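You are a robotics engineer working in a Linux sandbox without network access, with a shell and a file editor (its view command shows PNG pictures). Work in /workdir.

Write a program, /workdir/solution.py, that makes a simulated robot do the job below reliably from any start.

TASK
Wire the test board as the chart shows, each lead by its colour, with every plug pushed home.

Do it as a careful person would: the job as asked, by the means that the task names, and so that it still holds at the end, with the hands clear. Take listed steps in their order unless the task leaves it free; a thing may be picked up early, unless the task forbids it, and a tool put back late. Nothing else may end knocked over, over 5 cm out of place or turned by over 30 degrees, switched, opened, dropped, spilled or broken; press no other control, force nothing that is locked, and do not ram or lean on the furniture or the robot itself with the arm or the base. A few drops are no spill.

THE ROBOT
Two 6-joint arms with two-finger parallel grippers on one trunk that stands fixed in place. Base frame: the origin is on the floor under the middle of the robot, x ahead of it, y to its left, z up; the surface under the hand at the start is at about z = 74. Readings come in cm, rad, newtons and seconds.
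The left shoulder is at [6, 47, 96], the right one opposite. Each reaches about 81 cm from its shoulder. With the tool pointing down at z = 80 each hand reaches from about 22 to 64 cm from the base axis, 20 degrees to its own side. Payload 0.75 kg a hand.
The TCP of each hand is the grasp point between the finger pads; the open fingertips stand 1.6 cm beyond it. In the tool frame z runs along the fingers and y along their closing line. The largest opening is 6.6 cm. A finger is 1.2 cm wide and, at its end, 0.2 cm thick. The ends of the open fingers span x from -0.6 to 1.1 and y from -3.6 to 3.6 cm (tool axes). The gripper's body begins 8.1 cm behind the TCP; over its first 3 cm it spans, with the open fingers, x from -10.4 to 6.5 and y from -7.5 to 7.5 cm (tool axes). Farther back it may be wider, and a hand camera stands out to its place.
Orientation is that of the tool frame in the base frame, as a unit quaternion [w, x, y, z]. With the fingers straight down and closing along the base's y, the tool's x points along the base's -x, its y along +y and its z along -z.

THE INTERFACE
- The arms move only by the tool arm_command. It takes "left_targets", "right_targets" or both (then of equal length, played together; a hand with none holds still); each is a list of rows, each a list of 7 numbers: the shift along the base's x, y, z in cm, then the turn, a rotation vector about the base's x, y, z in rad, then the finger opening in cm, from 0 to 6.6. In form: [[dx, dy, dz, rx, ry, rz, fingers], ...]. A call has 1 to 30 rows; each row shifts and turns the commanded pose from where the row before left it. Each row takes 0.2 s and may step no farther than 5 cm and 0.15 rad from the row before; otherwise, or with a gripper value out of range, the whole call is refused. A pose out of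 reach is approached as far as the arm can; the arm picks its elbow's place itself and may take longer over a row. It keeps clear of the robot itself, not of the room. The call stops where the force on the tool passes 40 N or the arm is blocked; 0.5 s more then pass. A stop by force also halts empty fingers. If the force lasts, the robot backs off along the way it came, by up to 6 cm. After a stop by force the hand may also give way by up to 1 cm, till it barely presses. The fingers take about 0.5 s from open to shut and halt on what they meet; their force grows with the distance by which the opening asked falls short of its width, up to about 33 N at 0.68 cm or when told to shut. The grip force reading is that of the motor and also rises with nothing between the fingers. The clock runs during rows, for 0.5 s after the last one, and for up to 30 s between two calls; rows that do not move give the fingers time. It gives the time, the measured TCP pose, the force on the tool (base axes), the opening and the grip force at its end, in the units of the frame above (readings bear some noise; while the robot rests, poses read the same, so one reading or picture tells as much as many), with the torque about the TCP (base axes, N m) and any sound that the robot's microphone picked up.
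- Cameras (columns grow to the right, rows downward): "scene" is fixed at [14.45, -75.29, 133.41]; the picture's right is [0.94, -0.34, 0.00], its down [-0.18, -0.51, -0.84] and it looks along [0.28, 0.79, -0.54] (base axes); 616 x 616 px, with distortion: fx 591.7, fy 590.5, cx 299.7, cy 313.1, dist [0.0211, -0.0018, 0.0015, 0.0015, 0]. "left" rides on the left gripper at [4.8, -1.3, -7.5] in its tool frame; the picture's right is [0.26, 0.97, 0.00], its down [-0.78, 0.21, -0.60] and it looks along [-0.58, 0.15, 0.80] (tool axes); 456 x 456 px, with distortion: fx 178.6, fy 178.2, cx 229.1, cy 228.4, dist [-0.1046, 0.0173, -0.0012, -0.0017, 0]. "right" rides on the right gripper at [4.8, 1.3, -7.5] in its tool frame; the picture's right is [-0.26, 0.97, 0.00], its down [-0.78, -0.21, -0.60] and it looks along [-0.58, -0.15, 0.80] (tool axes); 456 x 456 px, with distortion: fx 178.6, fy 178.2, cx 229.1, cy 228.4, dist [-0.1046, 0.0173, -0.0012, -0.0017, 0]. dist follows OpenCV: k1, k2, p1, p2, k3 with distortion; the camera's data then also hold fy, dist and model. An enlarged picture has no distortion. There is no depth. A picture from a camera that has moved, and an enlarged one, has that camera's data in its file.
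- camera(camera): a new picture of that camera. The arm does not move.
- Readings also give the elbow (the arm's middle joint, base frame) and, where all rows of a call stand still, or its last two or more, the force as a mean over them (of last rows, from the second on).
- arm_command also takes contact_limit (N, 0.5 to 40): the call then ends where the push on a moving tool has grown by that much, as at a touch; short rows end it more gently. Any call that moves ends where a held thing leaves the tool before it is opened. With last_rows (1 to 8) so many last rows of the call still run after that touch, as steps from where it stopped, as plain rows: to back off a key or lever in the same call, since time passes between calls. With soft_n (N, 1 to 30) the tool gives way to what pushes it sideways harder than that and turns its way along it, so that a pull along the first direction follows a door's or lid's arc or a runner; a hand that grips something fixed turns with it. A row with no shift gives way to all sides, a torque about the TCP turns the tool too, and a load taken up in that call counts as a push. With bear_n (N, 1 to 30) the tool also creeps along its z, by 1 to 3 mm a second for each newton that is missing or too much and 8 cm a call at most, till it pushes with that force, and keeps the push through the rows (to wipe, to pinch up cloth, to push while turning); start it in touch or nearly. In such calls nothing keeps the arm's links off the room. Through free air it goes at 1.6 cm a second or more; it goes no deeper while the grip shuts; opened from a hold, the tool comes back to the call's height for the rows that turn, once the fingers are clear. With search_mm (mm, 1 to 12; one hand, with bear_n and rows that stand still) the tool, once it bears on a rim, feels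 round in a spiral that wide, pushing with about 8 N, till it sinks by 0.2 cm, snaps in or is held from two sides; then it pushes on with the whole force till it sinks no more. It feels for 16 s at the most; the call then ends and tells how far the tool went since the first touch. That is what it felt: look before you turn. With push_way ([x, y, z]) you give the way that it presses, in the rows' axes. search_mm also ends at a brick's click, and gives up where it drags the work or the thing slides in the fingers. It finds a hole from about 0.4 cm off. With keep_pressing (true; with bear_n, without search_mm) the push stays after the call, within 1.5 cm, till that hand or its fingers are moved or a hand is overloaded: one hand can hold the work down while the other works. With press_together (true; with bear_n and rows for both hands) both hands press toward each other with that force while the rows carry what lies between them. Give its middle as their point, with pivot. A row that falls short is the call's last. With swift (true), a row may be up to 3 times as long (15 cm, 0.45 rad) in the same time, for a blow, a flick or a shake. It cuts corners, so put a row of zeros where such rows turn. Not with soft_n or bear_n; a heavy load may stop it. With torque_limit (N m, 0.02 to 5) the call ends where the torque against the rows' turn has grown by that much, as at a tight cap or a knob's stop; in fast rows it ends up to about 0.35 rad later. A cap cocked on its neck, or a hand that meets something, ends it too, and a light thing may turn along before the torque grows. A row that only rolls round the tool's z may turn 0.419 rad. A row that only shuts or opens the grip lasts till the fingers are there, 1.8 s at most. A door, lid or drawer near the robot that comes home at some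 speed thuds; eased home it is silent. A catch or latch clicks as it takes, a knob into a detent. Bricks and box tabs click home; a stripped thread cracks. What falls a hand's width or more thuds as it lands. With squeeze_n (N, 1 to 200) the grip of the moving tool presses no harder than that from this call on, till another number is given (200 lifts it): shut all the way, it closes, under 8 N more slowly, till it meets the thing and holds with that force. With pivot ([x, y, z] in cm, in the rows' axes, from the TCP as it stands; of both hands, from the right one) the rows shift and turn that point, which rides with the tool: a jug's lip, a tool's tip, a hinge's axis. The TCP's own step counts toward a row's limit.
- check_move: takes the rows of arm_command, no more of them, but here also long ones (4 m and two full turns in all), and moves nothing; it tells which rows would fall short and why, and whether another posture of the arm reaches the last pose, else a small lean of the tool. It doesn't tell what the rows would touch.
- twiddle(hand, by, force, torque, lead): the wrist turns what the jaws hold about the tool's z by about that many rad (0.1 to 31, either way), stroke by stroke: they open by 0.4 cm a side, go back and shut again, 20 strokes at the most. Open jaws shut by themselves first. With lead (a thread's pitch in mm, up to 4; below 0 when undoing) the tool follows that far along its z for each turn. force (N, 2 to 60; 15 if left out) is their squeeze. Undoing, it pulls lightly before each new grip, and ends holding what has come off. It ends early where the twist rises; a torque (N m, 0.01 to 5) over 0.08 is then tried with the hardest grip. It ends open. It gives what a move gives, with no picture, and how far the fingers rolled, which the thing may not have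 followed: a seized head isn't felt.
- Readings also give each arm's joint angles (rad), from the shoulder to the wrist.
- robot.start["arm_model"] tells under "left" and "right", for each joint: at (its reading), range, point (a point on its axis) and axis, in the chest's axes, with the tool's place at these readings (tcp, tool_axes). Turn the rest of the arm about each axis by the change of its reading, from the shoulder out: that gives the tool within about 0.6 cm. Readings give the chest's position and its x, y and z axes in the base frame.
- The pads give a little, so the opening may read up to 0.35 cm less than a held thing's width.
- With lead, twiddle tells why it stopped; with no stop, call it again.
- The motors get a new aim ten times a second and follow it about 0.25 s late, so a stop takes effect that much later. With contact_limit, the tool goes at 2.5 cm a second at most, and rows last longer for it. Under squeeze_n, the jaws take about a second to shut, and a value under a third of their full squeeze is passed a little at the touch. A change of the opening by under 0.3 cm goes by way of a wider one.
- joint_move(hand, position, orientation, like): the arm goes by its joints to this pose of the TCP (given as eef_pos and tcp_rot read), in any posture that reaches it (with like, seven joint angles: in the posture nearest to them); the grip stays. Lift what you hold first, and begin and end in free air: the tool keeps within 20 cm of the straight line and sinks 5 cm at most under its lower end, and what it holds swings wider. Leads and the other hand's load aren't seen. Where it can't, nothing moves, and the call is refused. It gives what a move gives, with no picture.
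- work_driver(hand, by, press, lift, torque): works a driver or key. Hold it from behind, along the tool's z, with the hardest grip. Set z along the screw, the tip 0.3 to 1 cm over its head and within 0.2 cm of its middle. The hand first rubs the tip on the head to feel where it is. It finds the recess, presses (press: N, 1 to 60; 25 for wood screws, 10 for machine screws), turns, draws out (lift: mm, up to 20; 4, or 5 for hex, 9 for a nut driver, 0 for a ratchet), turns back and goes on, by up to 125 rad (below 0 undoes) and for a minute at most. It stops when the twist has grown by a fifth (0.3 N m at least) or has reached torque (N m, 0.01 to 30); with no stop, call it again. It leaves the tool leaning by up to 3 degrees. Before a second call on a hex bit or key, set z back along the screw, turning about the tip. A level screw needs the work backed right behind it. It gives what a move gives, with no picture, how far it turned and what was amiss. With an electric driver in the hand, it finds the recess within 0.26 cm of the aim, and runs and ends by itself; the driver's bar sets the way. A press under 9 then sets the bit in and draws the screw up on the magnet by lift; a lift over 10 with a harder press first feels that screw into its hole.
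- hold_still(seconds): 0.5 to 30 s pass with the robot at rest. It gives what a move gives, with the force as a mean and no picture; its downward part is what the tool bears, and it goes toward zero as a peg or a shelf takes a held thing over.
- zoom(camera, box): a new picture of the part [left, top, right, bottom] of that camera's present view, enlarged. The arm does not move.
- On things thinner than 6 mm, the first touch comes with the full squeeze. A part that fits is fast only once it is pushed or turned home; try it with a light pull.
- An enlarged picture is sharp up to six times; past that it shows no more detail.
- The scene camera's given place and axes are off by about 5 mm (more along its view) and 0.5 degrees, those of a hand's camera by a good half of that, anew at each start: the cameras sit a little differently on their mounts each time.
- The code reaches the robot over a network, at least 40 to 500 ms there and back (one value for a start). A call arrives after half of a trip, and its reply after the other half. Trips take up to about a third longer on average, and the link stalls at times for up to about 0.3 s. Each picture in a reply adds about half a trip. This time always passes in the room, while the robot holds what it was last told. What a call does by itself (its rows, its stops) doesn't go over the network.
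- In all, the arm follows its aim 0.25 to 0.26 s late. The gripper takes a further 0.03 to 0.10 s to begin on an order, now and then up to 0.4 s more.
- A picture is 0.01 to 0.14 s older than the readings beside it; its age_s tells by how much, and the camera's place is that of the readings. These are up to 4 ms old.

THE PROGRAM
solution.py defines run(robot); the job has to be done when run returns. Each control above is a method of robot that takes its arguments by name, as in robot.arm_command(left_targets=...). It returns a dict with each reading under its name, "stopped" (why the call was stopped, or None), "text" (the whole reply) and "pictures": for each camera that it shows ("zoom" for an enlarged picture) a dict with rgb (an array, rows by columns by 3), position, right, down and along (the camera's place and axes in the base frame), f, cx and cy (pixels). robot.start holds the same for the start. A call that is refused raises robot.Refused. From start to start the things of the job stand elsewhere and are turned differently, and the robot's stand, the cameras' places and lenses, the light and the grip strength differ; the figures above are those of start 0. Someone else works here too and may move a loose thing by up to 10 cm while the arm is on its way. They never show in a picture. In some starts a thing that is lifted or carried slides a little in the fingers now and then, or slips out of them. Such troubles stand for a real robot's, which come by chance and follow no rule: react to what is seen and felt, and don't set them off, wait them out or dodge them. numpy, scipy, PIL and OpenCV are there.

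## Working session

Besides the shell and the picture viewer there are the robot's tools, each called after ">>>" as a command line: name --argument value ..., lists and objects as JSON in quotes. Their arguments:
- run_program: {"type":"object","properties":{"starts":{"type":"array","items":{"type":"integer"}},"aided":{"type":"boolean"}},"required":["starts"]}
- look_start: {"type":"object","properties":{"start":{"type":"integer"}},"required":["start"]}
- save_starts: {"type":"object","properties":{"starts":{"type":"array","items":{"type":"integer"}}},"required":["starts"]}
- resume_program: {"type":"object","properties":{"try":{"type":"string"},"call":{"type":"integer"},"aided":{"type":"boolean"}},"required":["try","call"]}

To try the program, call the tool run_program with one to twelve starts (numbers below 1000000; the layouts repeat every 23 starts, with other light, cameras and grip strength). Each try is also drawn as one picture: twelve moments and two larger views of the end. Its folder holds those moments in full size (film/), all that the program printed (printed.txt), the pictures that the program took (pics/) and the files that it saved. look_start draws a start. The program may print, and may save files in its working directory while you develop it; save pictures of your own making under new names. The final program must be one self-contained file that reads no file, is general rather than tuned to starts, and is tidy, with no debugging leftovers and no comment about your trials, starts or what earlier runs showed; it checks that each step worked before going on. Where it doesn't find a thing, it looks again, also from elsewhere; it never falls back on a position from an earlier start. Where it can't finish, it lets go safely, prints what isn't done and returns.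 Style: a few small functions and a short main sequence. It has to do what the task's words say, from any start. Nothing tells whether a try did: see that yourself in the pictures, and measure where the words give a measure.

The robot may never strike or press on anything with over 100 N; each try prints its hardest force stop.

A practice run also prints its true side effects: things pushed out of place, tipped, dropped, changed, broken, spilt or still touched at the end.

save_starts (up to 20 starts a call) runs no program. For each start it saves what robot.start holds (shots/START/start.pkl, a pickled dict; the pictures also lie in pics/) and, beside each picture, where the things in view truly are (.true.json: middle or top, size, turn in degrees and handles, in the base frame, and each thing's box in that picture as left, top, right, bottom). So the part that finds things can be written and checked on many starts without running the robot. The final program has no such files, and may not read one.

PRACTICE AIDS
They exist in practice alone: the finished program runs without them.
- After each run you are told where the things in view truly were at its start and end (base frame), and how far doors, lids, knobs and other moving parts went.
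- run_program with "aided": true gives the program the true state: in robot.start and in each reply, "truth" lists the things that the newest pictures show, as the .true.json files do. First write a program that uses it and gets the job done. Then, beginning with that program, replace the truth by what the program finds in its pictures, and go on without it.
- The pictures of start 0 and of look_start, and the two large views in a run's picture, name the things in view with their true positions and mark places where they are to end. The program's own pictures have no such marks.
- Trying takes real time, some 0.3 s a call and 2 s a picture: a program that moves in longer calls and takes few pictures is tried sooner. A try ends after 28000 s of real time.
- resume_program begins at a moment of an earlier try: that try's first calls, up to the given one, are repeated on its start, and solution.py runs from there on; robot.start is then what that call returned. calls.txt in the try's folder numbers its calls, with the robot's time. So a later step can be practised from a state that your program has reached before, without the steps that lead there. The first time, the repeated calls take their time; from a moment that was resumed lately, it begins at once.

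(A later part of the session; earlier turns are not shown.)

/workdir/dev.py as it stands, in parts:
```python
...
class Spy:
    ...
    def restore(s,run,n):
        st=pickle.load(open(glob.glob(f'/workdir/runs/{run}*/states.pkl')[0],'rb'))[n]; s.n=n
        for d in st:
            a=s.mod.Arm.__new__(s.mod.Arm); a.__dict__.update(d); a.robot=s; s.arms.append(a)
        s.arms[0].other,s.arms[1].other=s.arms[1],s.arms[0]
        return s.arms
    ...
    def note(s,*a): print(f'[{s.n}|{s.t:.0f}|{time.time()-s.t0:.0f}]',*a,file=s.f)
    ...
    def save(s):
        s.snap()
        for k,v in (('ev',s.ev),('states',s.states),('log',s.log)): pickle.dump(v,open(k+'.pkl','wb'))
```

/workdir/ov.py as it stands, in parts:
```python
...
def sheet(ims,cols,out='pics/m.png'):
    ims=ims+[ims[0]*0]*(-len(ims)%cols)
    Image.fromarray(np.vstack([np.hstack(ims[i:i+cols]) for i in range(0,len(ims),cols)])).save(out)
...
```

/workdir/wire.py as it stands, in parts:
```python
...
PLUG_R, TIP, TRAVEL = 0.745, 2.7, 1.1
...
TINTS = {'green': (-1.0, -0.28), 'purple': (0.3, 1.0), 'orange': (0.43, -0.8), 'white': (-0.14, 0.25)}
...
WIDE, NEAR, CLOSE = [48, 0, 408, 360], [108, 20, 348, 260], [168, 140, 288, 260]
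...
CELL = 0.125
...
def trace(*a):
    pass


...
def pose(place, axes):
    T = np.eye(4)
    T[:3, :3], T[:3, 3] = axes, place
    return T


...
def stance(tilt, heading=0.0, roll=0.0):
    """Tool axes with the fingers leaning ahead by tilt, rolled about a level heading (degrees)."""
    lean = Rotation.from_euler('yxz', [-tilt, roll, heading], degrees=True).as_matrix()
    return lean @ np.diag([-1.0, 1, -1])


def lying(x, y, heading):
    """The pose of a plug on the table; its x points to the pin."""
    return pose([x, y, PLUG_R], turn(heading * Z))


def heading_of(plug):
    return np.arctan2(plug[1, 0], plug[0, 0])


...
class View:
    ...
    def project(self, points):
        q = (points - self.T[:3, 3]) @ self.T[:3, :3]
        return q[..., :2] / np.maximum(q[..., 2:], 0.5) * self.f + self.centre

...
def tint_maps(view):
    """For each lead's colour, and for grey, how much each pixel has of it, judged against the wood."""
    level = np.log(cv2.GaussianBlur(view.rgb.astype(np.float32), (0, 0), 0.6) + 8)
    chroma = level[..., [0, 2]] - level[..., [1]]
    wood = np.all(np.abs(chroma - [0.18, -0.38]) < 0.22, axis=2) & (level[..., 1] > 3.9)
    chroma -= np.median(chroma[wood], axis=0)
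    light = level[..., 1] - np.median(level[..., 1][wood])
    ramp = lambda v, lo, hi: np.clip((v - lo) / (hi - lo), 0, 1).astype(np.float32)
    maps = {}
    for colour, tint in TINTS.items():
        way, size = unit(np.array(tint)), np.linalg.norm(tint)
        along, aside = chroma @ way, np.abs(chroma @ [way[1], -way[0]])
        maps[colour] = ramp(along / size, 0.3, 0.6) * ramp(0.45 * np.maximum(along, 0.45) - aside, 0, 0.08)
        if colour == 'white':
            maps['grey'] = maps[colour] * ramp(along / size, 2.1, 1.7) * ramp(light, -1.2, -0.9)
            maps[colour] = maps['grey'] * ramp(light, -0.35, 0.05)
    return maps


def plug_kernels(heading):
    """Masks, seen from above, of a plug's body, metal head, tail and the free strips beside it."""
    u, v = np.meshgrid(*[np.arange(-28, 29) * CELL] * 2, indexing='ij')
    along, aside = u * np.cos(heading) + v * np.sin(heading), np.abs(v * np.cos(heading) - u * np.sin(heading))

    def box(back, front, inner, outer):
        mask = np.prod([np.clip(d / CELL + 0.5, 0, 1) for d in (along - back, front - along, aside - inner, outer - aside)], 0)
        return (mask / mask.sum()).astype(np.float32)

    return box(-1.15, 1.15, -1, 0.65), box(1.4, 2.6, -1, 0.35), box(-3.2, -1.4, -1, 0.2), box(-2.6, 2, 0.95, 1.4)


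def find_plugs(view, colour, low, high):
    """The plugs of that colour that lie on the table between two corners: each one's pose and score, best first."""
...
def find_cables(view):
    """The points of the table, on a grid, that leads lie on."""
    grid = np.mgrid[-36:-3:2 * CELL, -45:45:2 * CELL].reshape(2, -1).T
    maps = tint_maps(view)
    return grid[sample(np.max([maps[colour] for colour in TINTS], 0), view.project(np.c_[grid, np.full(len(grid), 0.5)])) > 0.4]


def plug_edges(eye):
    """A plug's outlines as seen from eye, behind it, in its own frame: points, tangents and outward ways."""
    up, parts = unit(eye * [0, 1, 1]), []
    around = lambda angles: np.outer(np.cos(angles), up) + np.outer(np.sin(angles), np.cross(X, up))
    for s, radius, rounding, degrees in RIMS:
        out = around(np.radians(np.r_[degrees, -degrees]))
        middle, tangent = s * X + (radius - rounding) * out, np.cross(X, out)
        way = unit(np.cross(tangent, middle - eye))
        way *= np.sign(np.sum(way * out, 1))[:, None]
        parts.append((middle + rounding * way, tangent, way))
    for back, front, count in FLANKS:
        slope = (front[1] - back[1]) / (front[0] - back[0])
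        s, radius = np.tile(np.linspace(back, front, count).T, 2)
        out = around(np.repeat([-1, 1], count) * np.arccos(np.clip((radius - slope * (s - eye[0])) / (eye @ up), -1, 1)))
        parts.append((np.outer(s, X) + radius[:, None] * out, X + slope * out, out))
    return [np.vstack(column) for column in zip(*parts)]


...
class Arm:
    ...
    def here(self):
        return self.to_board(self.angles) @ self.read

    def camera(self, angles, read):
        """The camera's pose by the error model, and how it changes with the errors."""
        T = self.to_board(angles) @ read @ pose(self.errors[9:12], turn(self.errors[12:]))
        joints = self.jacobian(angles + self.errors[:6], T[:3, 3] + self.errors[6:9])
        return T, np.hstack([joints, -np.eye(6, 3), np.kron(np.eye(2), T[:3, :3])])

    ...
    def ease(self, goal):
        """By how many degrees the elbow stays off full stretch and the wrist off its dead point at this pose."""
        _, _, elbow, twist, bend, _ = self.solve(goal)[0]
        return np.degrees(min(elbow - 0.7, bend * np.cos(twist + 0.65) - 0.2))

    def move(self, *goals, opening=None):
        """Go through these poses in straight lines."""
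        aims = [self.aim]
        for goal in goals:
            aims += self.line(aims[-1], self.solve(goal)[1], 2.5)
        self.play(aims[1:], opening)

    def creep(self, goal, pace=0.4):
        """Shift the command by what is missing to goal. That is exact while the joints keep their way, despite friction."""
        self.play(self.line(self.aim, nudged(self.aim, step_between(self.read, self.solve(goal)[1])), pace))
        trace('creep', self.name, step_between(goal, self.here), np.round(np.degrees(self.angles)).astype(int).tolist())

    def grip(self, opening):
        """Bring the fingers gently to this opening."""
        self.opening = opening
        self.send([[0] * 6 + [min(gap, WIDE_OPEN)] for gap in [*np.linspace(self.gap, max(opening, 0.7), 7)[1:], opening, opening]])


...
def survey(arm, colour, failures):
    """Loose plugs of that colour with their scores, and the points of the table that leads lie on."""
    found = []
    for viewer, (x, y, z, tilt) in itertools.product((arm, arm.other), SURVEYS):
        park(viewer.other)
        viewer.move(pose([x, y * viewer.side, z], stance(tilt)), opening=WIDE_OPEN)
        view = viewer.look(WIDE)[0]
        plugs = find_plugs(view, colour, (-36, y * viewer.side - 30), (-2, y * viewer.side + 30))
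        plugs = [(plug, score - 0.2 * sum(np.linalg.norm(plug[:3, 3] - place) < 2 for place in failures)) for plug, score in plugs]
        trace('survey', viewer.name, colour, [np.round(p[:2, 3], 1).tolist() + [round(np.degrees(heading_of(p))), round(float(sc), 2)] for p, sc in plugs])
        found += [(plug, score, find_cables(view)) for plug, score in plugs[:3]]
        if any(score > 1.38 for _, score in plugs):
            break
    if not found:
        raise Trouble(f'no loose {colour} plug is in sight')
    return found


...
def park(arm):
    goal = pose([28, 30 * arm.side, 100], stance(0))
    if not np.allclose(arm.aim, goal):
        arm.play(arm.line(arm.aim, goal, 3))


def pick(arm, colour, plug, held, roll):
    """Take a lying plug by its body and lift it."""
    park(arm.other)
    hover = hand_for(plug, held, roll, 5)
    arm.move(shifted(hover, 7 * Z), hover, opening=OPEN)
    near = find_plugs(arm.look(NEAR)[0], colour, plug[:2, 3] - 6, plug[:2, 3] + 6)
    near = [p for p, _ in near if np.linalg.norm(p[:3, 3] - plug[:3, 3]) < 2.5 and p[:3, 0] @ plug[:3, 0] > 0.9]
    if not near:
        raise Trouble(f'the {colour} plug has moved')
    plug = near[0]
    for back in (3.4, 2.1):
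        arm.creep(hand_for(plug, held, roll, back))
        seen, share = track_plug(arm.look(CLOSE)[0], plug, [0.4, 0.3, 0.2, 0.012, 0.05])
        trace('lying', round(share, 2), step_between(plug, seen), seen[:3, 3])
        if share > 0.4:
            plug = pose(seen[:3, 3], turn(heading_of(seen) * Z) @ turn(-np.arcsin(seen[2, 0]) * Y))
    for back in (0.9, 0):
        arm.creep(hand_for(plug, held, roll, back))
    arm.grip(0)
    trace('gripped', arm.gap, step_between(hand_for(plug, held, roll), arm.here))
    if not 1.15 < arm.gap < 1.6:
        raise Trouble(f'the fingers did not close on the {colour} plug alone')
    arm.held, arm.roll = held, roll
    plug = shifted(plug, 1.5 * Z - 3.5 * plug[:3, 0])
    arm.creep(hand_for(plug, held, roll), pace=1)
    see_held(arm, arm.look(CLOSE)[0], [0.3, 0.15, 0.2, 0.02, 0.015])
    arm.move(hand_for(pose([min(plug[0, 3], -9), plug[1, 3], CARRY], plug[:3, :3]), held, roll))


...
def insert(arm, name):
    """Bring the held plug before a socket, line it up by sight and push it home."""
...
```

```bash
cd /workdir; grep -v -E "found| push " runs/018_start17/notes.txt | cut -c1-190; python3 - <<'E'
import glob,numpy as np
from PIL import Image
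import ov
F=sorted(glob.glob('runs/018_start17/pics/*scene.png')); print(len(F))
ims=[np.array(Image.open(f).convert('RGB').crop((0,60,460,560)).resize((345,375))) for f in F[-13:]]
ims=[(255*(i/255.)**0.7).astype(np.uint8) for i in ims]
ov.sheet(ims,5)
E
```

```text
[37|48|9] survey left purple [[-16.3, 31.1, 45, 1.77], [-5.4, 24.2, 30, 1.73]] T [(37.6, 28.4, 74.7, 44, 90), (48.5, 21.4, 74.7, 28, 90)]
[40|54|16] creep left [-0.3   0.32 -0.6   0.23  0.36 -0.14] [44, 37, 98, -38, 45, 104]
[41|54|18] lying 0.97 [-0.06  0.01  0.1  -0.18  0.32 -2.05] [-5.22 24.29  0.85] T [(37.6, 28.4, 74.7, 44, 90), (48.5, 21.4, 74.7, 28, 90)]
[42|57|19] creep left [ 0.02 -0.17  0.06 -0.02 -0.22  0.27] [43, 37, 97, -39, 43, 102]
[43|57|21] lying 0.97 [-0.03  0.02  0.02 -0.04  0.07 -0.02] [-5.25 24.31  0.87] T [(37.6, 28.4, 74.7, 44, 90), (48.5, 21.4, 74.7, 28, 90)]
[44|59|23] creep left [-0.03 -0.02  0.12  0.08  0.15  0.17] [42, 39, 97, -39, 42, 102]
[45|60|25] creep left [-0.06  0.15 -0.16  0.06  0.22  0.1 ] [41, 40, 96, -40, 41, 103]
[46|63|28] gripped 1.32 [ 0.17  0.02 -0.12 -0.21 -0.06  0.01]
[47|64|32] creep left [ 0.05  0.47 -1.61  0.97  0.8  -0.36] [45, 39, 99, -40, 43, 106]
[48|64|35] held 0.78 [0.18 0.07 1.09] 29.8 pitch 0.5 T [(37.6, 28.3, 74.7, 45, 90), (45.3, 20.3, 74.7, 28, 90)]
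[51|69|48] 25 [(37.0, 30.5, 74.7, 70, 90), (39.7, 20.2, 97.7, 0, 89)]
[53|71|55] 38 [(36.0, 27.3, 75.3, 196, 70), (39.9, 19.9, 110.7, 0, 89)]
[55|73|63] 51 [(31.9, 20.1, 84.0, 176, 3), (39.8, 19.7, 125.0, 0, 90)]
[57|74|67] over [(35.9, 18.1, 82.9, 181, 3), (43.5, 20.1, 123.8, 1, 88)]
[59|76|72] wait [(33.8, 17.9, 83.8, 180, 2), (43.4, 20.2, 124.6, 1, 89)]
[61|77|76] wait [(32.9, 18.7, 83.9, 179, 2), (43.4, 20.2, 124.6, 1, 89)]
[63|79|81] wait [(32.7, 20.5, 83.9, 177, 2), (43.4, 20.2, 124.6, 1, 89)]
[65|80|85] 44 [(33.2, 16.9, 77.1, 180, 1), (43.0, 18.0, 118.1, -1, 91)]
[67|82|92] 37 [(39.1, 17.6, 76.7, 140, 3), (35.8, 18.1, 110.4, -1, 90)]
[69|84|99] 30 [(32.5, 19.0, 75.3, 133, 71), (27.6, 18.4, 103.9, -1, 91)]
[71|86|106] 20 [(32.1, 19.8, 75.2, 171, 74), (27.2, 26.4, 94.4, -1, 91)]
[73|88|114] 7 [(33.3, 19.5, 74.9, 79, 82), (39.2, 26.5, 81.9, -1, 91)]
[73|88|114] insert EYE 10 19.33252063801
[75|94|128] creep left [ 0.    0.28  0.11 -0.03 -0.14 -0.08] [35, 27, 113, -50, 30, 78]
[76|94|130] held 0.74 [0.08 0.08 1.17] 29.9 pitch -0.0 T [(32.0, 18.4, 75.2, 247, 90), (47.7, 27.2, 78.5, 0, 90)]
[76|94|130] hole 0.69 [-0.16  0.01  0.11]
[77|96|133] creep left [-0.05 -0.05 -0.17 -0.11 -0.01 -0.25] [35, 28, 112, -50, 30, 77]
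[78|96|135] held 0.79 [0.08 0.08 1.17] 29.9 pitch -0.0 T [(32.0, 18.4, 75.2, 244, 90), (48.3, 26.9, 78.4, 0, 90)]
[78|96|135] hole 0.68 [-0.16  0.01  0.11]
[79|98|137] creep left [ 0.06 -0.11  0.08 -0.03  0.09  0.18] [34, 29, 110, -48, 31, 75]
[80|98|139] held 0.78 [0.11 0.08 1.2 ] 29.4 pitch -0.4 T [(32.0, 18.4, 75.2, 244, 90), (49.2, 26.9, 78.6, 0, 90)]
[80|98|139] hole 0.65 [-0.17 -0.    0.08]
[81|100|143] creep left [ 0.03 -0.1  -0.12 -0.16  0.01 -0.17] [34, 30, 108, -46, 31, 72]
[82|102|146] creep left [ 0.05  0.   -0.   -0.07 -0.01  0.12] [33, 30, 107, -45, 31, 71]
[83|103|149] creep left [-0.05  0.07 -0.02  0.13  0.15 -0.04] [33, 31, 106, -45, 31, 70]
[83|103|149] tip [ 0.1   0.07 -0.03] T [(32.0, 18.4, 75.2, 239, 90), (50.9, 27.0, 78.5, 0, 89)]
[91|112|164]   call 91 left {} F [-21.0, -1.9, 1.1] gap 1.32 None ['heard: snap']
[92|113|166] pushed snap [ 1.08  0.06 -0.04] T [(32.0, 18.4, 75.2, 239, 90), (51.9, 27.0, 78.5, 0, 90)]
[94|117|171] creep left [-0.03  0.1  -1.26  0.55  0.82  0.08] [34, 28, 106, -41, 34, 67]
[96|119|174] end [(32.0, 18.4, 75.2, 239, 90), (51.9, 27.0, 78.5, 0, 90)]
13
```

View /workdir/pics/m.png

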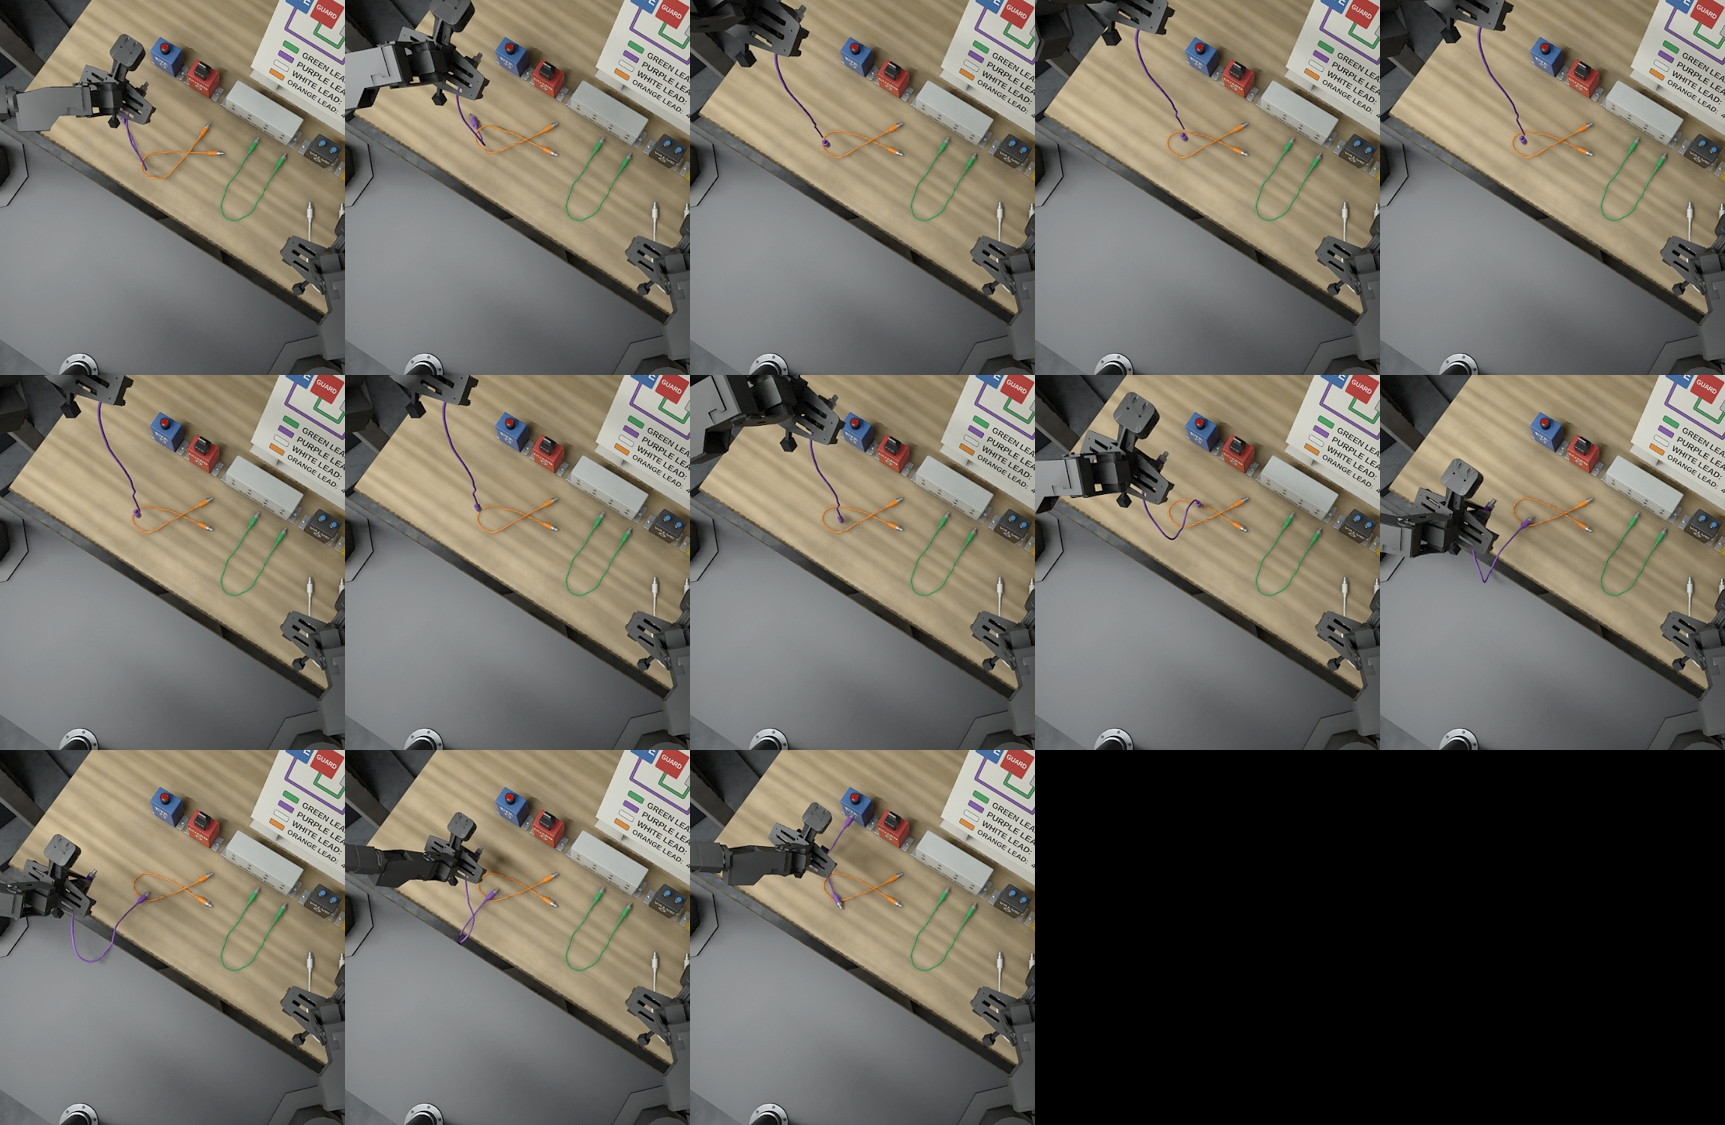

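```bash
cd /workdir; cp wire.py wire_v1.py; python3 - <<'E'
s=open('wire.py').read()
def rep(a,b,n=1):
    global s
    assert s.count(a)>=1,a
    s=s.replace(a,b)
def between(a,b,new):
    global s
    i=s.index(a); j=s.index(b,i); s=s[:i]+new+s[j:]
rep("""    maps = {}
    for colour, tint in TINTS.items():""","""    maps = {'wood': ramp(np.linalg.norm(chroma, axis=2), 0.26, 0.16) * ramp(light, -1.7, -1.3)}
    for colour, tint in TINTS.items():""")
between("def plug_kernels(","def plug_edges(",'''class Table:
    """A view of the table redrawn from above between two corners, as it lies at some height."""

    def __init__(self, view, low, high, height):
        self.points = np.dstack(np.mgrid[low[0]:high[0]:CELL, low[1]:high[1]:CELL])
        pixels = view.project(np.dstack([self.points, np.full(self.points.shape[:2], height)])).astype(np.float32)
        self.maps = {name: cv2.remap(tint, pixels, None, cv2.INTER_LINEAR) for name, tint in tint_maps(view).items()}

    def match(self, parts, degrees):
        """The best score and heading at each point of a pattern of strips: (map, weight, back, front, inner, outer)."""
        u, v = np.mgrid[-28:29, -28:29] * CELL
        best, headings = np.full(self.points.shape[:2], -9.0), np.zeros(self.points.shape[:2])
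        for heading in np.radians(degrees):
            along, aside = u * np.cos(heading) + v * np.sin(heading), np.abs(v * np.cos(heading) - u * np.sin(heading))
            kernels = {}
            for name, weight, back, front, inner, outer in parts:
                mask = np.prod([np.clip(d / CELL + 0.5, 0, 1) for d in (along - back, front - along, aside - inner, outer - aside)], 0)
                kernels[name] = kernels.get(name, 0) + weight * mask / mask.sum()
            score = sum(cv2.filter2D(self.maps[name], -1, kernel, borderType=cv2.BORDER_CONSTANT) for name, kernel in kernels.items())
            headings[score > best] = heading
            best = np.maximum(best, score)
        return best, headings

    def plugs(self, colour):
        """The lying plugs of that colour: each one's pose and score, best first."""
        score, headings = self.match([(colour, 1, -1.15, 1.15, -1, 0.65), (colour, 0.4, -3.2, -1.4, -1, 0.2), (colour, -0.5, -2.6, 2, 0.95, 1.4),
                                      (colour, -0.25, 1.4, 2.6, -1, 0.35), ('grey', 0.4, 1.4, 2.6, -1, 0.35)], np.arange(-180, 180, 5))
        plugs = []
        while score.max() > 1.28:
            i = np.unravel_index(score.argmax(), score.shape)
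            trace('found', colour, *self.points[i], round(np.degrees(headings[i])), round(float(score[i]), 2))
            plug = lying(*self.points[i], headings[i]) @ pose(-0.6 * X, np.eye(3))
            plugs.append((plug, score[i]))
            for along in (0.6, -0.6):
                score[np.linalg.norm(self.points - plug[:2] @ [along, 0, 0, 1], axis=2) < 1.3] = 0
        return plugs

    def stretches(self, colour):
        """Places on that lead's cable with bare wood on both sides: rows of x, y and heading."""
        score, headings = self.match([(colour, 1, -0.9, 0.9, -1, 0.15), ('wood', 1.5, -1, 1, 0.75, 1.5)], np.arange(-90, 90, 7.5))
        ridge = (score > 2.0) & (score > cv2.dilate(score, np.ones((5, 5))) - 0.05)
        return np.c_[self.points[ridge], headings[ridge]]

    def covered(self, colours):
        """Points that leads of these colours lie on."""
        return self.points[::2, ::2][np.max([self.maps[colour][::2, ::2] for colour in colours], 0) > 0.4]


''')
rep("""        plugs = find_plugs(view, colour, (-36, y * viewer.side - 30), (-2, y * viewer.side + 30))
""","""        table = Table(view, (-36, y * viewer.side - 30), (-2, y * viewer.side + 30), PLUG_R)
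        plugs = table.plugs(colour)
""")
rep("find_cables(view))","table.covered(TINTS))")
rep("find_plugs(arm.look(NEAR)[0], colour, plug[:2, 3] - 6, plug[:2, 3] + 6)","Table(arm.look(NEAR)[0], plug[:2, 3] - 6, plug[:2, 3] + 6, PLUG_R).plugs(colour)")
open('wire.py','w').write(s)
E
cat > solution.py <<'E'
import sys; sys.path.insert(0,'/workdir')
import wire, dev
from wire import *
def run(robot):
    robot=dev.Spy(robot,wire)
    try: main(robot)
    finally: robot.save()
def main(robot):
    L,R=robot.restore('017_start17',34)
    def shot(c,*a):
        robot.camera(camera='scene'); robot.note(*a,robot.plugs(c))
    def look(A,c,y):
        park(A.other); A.move(pose([-24,y,36],stance(4)),opening=6.6)
        v=A.look([98,0,358,260])[0]
        t=Table(v,(-40,y-30),(-2,y+30),0.4); P=t.plugs(c)
        robot.note([(p[:2,3],round(np.degrees(heading_of(p))),round(s,2)) for p,s in P],robot.plugs(c))
        return t,P
    def job(A,c,y,yl):
        t,P=look(A,c,y); S=t.stretches(c); O=t.covered([k for k in TINTS if k!=c])
        far=np.min([np.linalg.norm(S[:,:2]-p[:2,3],axis=1) for p,_ in P[:2]],0)
        free=np.linalg.norm(S[:,None,:2]-O,axis=2).min(1)
        g=S[np.argmax(far+2*np.minimum(free,2.5))]; robot.note('cable',g,len(S))
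        def hand(x,y,h,z): 
            h=(np.degrees(h)+90*A.side+90)%180-90-90*A.side
            return pose([x,y,z+1.6],stance(0,h))
        robot.note('ease',A.ease(hand(*g,0)),A.ease(hand(-28,yl,1.57,0)),A.ease(hand(-7,yl,1.57,22)))
        A.move(hand(*g,14),hand(*g,5.5),opening=2.4)
        S=Table(A.look(NEAR)[0],g[:2]-5,g[:2]+5,0.25).stretches(c)
        g=S[np.linalg.norm(S[:,:2]-g[:2],axis=1).argmin()]; robot.note('cable',g,len(S))
        for z in (3,1.6,0.6,-0.1): A.creep(hand(*g,z))
        A.look(CLOSE)
        A.grip(0); robot.note('gap',A.gap,A.force)
        A.move(hand(*g,8)); A.look(NEAR); shot(c,'8',A.gap)
        A.move(hand(-20,g[1],g[2],18)); shot(c,'18')
        A.move(hand(-20,g[1],g[2],30)); shot(c,'30',A.here[:3,3])
        A.move(hand(-20,yl,1.57,30),hand(-7,yl,1.57,26)); shot(c,'over',A.here[:3,3])
        A.move(hand(-7,yl,1.57,21),hand(-15,yl,1.57,17),hand(-22,yl,1.57,11)); shot(c,'11')
        A.move(hand(-27,yl,1.57,2)); shot(c,'2')
        A.grip(2.4); A.move(hand(-27,yl,1.57,14)); shot(c,'free')
        look(A,c,yl)
    job(L,'purple',16,22)
    job(R,'green',-10,6)
E
```

```text
(no output)
```

>>> resume_program --try "017_start17" --call 34 --aided true

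```text
start 17: the program ran to its end; ended at 128 s after 58 calls; force stops 0; side effects: green lead is still touched; picture: runs/019_start17/film.png
truly, at the start (base frame, cm): green lead middle [36.5, -9.8, 74.3]; green plug middle [48.9, -5.2, 74.7], turned -89.0 degrees; green plug middle [49.0, -13.8, 74.7], turned -89.0 degrees; purple lead middle [34.0, 16.6, 74.5]; purple plug middle [37.6, 28.4, 74.7], turned -46.0 degrees; purple plug middle [48.5, 21.4, 74.7], turned -62.0 degrees; white lead middle [32.7, -37.5, 74.3]; white plug middle [41.3, -27.5, 74.7], turned -60.0 degrees; white plug middle [45.6, -35.0, 74.7], turned -60.0 degrees; orange lead middle [34.8, 14.6, 74.4]; orange plug middle [48.2, 11.6, 74.7], turned -116.0 degrees; orange plug middle [42.9, 4.9, 74.7], turned -121.0 degrees; wiring chart middle [74.3, -14.8, 90.3], turned -91.0 degrees
truly, at the end (base frame, cm): green lead middle [17.6, -4.6, 83.3]; green plug middle [25.6, -7.2, 75.3], turned -127.0 degrees; green plug middle [25.8, -11.1, 75.9], turned -99.0 degrees; purple lead middle [34.2, 19.6, 74.5]; purple plug middle [45.2, 21.5, 74.7], turned -104.0 degrees; purple plug middle [47.7, 18.8, 74.7], turned -79.0 degrees; white lead middle [32.7, -37.5, 74.3]; white plug middle [41.3, -27.5, 74.7], turned -60.0 degrees; white plug middle [45.6, -35.0, 74.7], turned -60.0 degrees; orange lead middle [33.3, 13.7, 74.3]; orange plug middle [45.3, 10.4, 74.7], turned -123.0 degrees; orange plug middle [43.0, 5.0, 74.7], turned -116.0 degrees
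```

```bash
cd /workdir; ls runs | tail -12; cat runs/019_start17/notes.txt; ls runs/019_start17 runs/019_start17/pics; cat solution.py
```

```text
013_start3
014_start3
015_start3
016_start3
017_start0
017_start12
017_start14
017_start16
017_start17
017_start4
018_start17
019_start17
[37|47|7] found purple -15.875 31.5 45 1.77
[37|47|7] found purple -4.75 24.5 30 1.73
[37|47|8] [(array([-16.3 ,  31.08]), 45, np.float64(1.77)), (array([-5.27, 24.2 ]), 30, np.float64(1.73))] [(37.6, 28.4, 74.7, 44, 90), (48.5, 21.4, 74.7, 28, 90)]
[37|47|8] cable [-25.    13.62  -0.79] 352
[37|47|8] ease 20.0505097437191 11.85726262511935 27.927512818064926
[39|53|13] cable [-24.88  13.75  -0.79] 61
[40|56|16] creep left [-0.05 -0.01 -0.21  0.02  0.08  0.27] [57, 30, 103, 4, 46, 12]
[41|57|17] creep left [-0.04 -0.    0.   -0.02  0.15  0.3 ] [57, 32, 103, 4, 44, 12]
[42|58|19] creep left [-0.05  0.17 -0.09  0.77  0.08  0.02] [57, 34, 103, 4, 43, 12]
[43|59|22] creep left [ 0.11 -0.04  0.14  0.1  -0.21 -0.02] [57, 34, 102, 4, 42, 12]
[45|62|28] gap 0.23 [-2.3  5.3  7.6]
[48|63|36] 8 0.2 [(36.2, 27.4, 74.8, 44, 86), (46.7, 20.6, 74.7, 34, 90)]
[50|65|42] 18 [(33.2, 23.5, 76.0, 54, 50), (43.6, 18.3, 75.1, 45, 74)]
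[52|67|49] 30 [-19.86  13.72  30.41] [(29.2, 15.2, 84.3, 45, 6), (36.7, 10.5, 81.5, 45, 4)]
[54|71|59] over [-7.28 22.1  27.84] [(45.8, 24.1, 81.4, 0, 4), (45.7, 17.0, 78.9, 0, 4)]
[56|74|68] 11 [(46.7, 20.9, 75.2, -16, 72), (49.7, 19.3, 75.2, 12, 74)]
[58|76|73] 2 [(45.2, 21.4, 74.7, -14, 90), (47.7, 18.8, 74.7, 11, 90)]
[61|80|79] free [(45.2, 21.5, 74.7, -14, 90), (47.7, 18.8, 74.7, 11, 90)]
[63|84|84] found purple -8.25 24.5 -15 1.74
[63|84|84] found purple -5.625 21.875 10 1.66
[63|84|84] [(array([-8.83, 24.66]), -15, np.float64(1.74)), (array([-6.22, 21.77]), 10, np.float64(1.66))] [(45.2, 21.5, 74.7, -14, 90), (47.7, 18.8, 74.7, 11, 90)]
[66|90|91] found green -4.25 -2.25 0 1.59
[66|90|91] found green -4.125 -11.0 0 1.54
[66|90|91] [(array([-4.85, -2.25]), 0, np.float64(1.59)), (array([ -4.72, -11.  ]), 0, np.float64(1.54))] [(48.9, -5.2, 74.7, 1, 90), (49.0, -13.8, 74.7, 1, 90)]
[66|90|91] cable [-25.38  -6.88  -1.57] 486
[66|90|91] ease 26.09863358915713 27.069515403894517 -23.100154711364585
[68|97|97] cable [-24.75  -6.75  -1.44] 81
[69|100|100] creep right [-0.18 -0.24 -0.11 -0.43  0.24 -0.2 ] [56, 32, 99, 3, 54, -43]
[70|101|101] creep right [ 0.03  0.05 -0.13 -0.33  0.2   0.34] [56, 34, 98, 3, 52, -43]
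[71|102|102] creep right [ 0.19  0.26  0.32  0.25 -0.35  0.06] [56, 35, 98, 3, 50, -43]
[72|104|104] creep right [ 0.13  0.12  0.32  0.53 -0.38  0.03] [56, 35, 99, 3, 49, -43]
[74|106|109] gap 0.32 [-7.1 -3.5 17.9]
[77|108|115] 8 0.29 [(47.5, -5.4, 74.7, 6, 90), (46.9, -14.1, 74.8, 6, 89)]
[79|110|121] 18 [(45.3, -5.8, 75.2, 6, 72), (45.2, -14.2, 75.7, 4, 60)]
[81|112|126] 30 [-19.97  -6.53  30.57] [(31.8, -7.0, 81.4, 8, 4), (35.7, -13.9, 82.7, 10, 5)]
[83|113|131] over [-17.85  -0.88  31.57] [(33.1, 0.7, 84.0, 2, 10), (36.5, -6.3, 84.7, 3, 4)]
[85|117|139] 11 [(26.6, -9.2, 75.1, -34, 75), (25.6, -17.4, 75.2, -24, 72)]
[87|119|145] 2 [(26.8, -8.8, 75.3, -49, 71), (25.3, -17.0, 75.1, -39, 74)]
[90|123|155] free [(25.6, -7.2, 75.3, -37, 71), (25.8, -11.1, 75.9, -9, 54)]
[92|127|167] found green -27.375 -4.5 -45 1.62
[92|127|167] found green -27.125 -8.75 -10 1.39
[92|127|167] found green -34.25 -8.125 -175 1.33
[92|127|167] found green -34.125 3.125 125 1.33
[92|127|167] found green -37.25 -7.375 -35 1.31
[92|127|167] [(array([-27.8 ,  -4.08]), -45, np.float64(1.62)), (array([-27.72,  -8.65]), -10, np.float64(1.39)), (array([-33.65,  -8.07]), -175, np.float64(1.33)), (array([-33.78,   2.63]), 125, np.float64(1.33)), (array([-37.74,  -7.03]), -35, np.float64(1.31))] [(25.6, -7.2, 75.3, -37, 71), (25.8, -11.1, 75.9, -9, 54)]
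runs/019_start17:
calls.txt
ev.pkl
film
film.png
log.pkl
notes.txt
pics
printed.txt
solution.py
start.pkl
states.pkl

runs/019_start17/pics:
042_zoom.json
042_zoom.png
046_zoom.json
046_zoom.png
049_zoom.json
049_zoom.png
055_zoom.json
055_zoom.png
059_zoom.json
059_zoom.png
060_scene.json
060_scene.png
062_scene.json
062_scene.png
064_scene.json
064_scene.png
066_scene.json
066_scene.png
068_scene.json
068_scene.png
070_scene.json
070_scene.png
073_scene.json
073_scene.png
075_zoom.json
075_zoom.png
079_zoom.json
079_zoom.png
082_zoom.json
082_zoom.png
088_zoom.json
088_zoom.png
091_zoom.json
091_zoom.png
092_scene.json
092_scene.png
094_scene.json
094_scene.png
096_scene.json
096_scene.png
098_scene.json
098_scene.png
100_scene.json
100_scene.png
102_scene.json
102_scene.png
105_scene.json
105_scene.png
107_zoom.json
107_zoom.png
import sys; sys.path.insert(0,'/workdir')
import wire, dev
from wire import *
def run(robot):
    robot=dev.Spy(robot,wire)
    try: main(robot)
    finally: robot.save()
def main(robot):
    L,R=robot.restore('017_start17',34)
    def shot(c,*a):
        robot.camera(camera='scene'); robot.note(*a,robot.plugs(c))
    def look(A,c,y):
        park(A.other); A.move(pose([-24,y,36],stance(4)),opening=6.6)
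        v=A.look([98,0,358,260])[0]
        t=Table(v,(-40,y-30),(-2,y+30),0.4); P=t.plugs(c)
        robot.note([(p[:2,3],round(np.degrees(heading_of(p))),round(s,2)) for p,s in P],robot.plugs(c))
        return t,P
    def job(A,c,y,yl):
        t,P=look(A,c,y); S=t.stretches(c); O=t.covered([k for k in TINTS if k!=c])
        far=np.min([np.linalg.norm(S[:,:2]-p[:2,3],axis=1) for p,_ in P[:2]],0)
        free=np.linalg.norm(S[:,None,:2]-O,axis=2).min(1)
        g=S[np.argmax(far+2*np.minimum(free,2.5))]; robot.note('cable',g,len(S))
        def hand(x,y,h,z): 
            h=(np.degrees(h)+90*A.side+90)%180-90-90*A.side
            return pose([x,y,z+1.6],stance(0,h))
        robot.note('ease',A.ease(hand(*g,0)),A.ease(hand(-28,yl,1.57,0)),A.ease(hand(-7,yl,1.57,22)))
        A.move(hand(*g,14),hand(*g,5.5),opening=2.4)
        S=Table(A.look(NEAR)[0],g[:2]-5,g[:2]+5,0.25).stretches(c)
        g=S[np.linalg.norm(S[:,:2]-g[:2],axis=1).argmin()]; robot.note('cable',g,len(S))
        for z in (3,1.6,0.6,-0.1): A.creep(hand(*g,z))
        A.look(CLOSE)
        A.grip(0); robot.note('gap',A.gap,A.force)
        A.move(hand(*g,8)); A.look(NEAR); shot(c,'8',A.gap)
        A.move(hand(-20,g[1],g[2],18)); shot(c,'18')
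        A.move(hand(-20,g[1],g[2],30)); shot(c,'30',A.here[:3,3])
        A.move(hand(-20,yl,1.57,30),hand(-7,yl,1.57,26)); shot(c,'over',A.here[:3,3])
        A.move(hand(-7,yl,1.57,21),hand(-15,yl,1.57,17),hand(-22,yl,1.57,11)); shot(c,'11')
        A.move(hand(-27,yl,1.57,2)); shot(c,'2')
        A.grip(2.4); A.move(hand(-27,yl,1.57,14)); shot(c,'free')
        look(A,c,yl)
    job(L,'purple',16,22)
    job(R,'green',-10,6)
```

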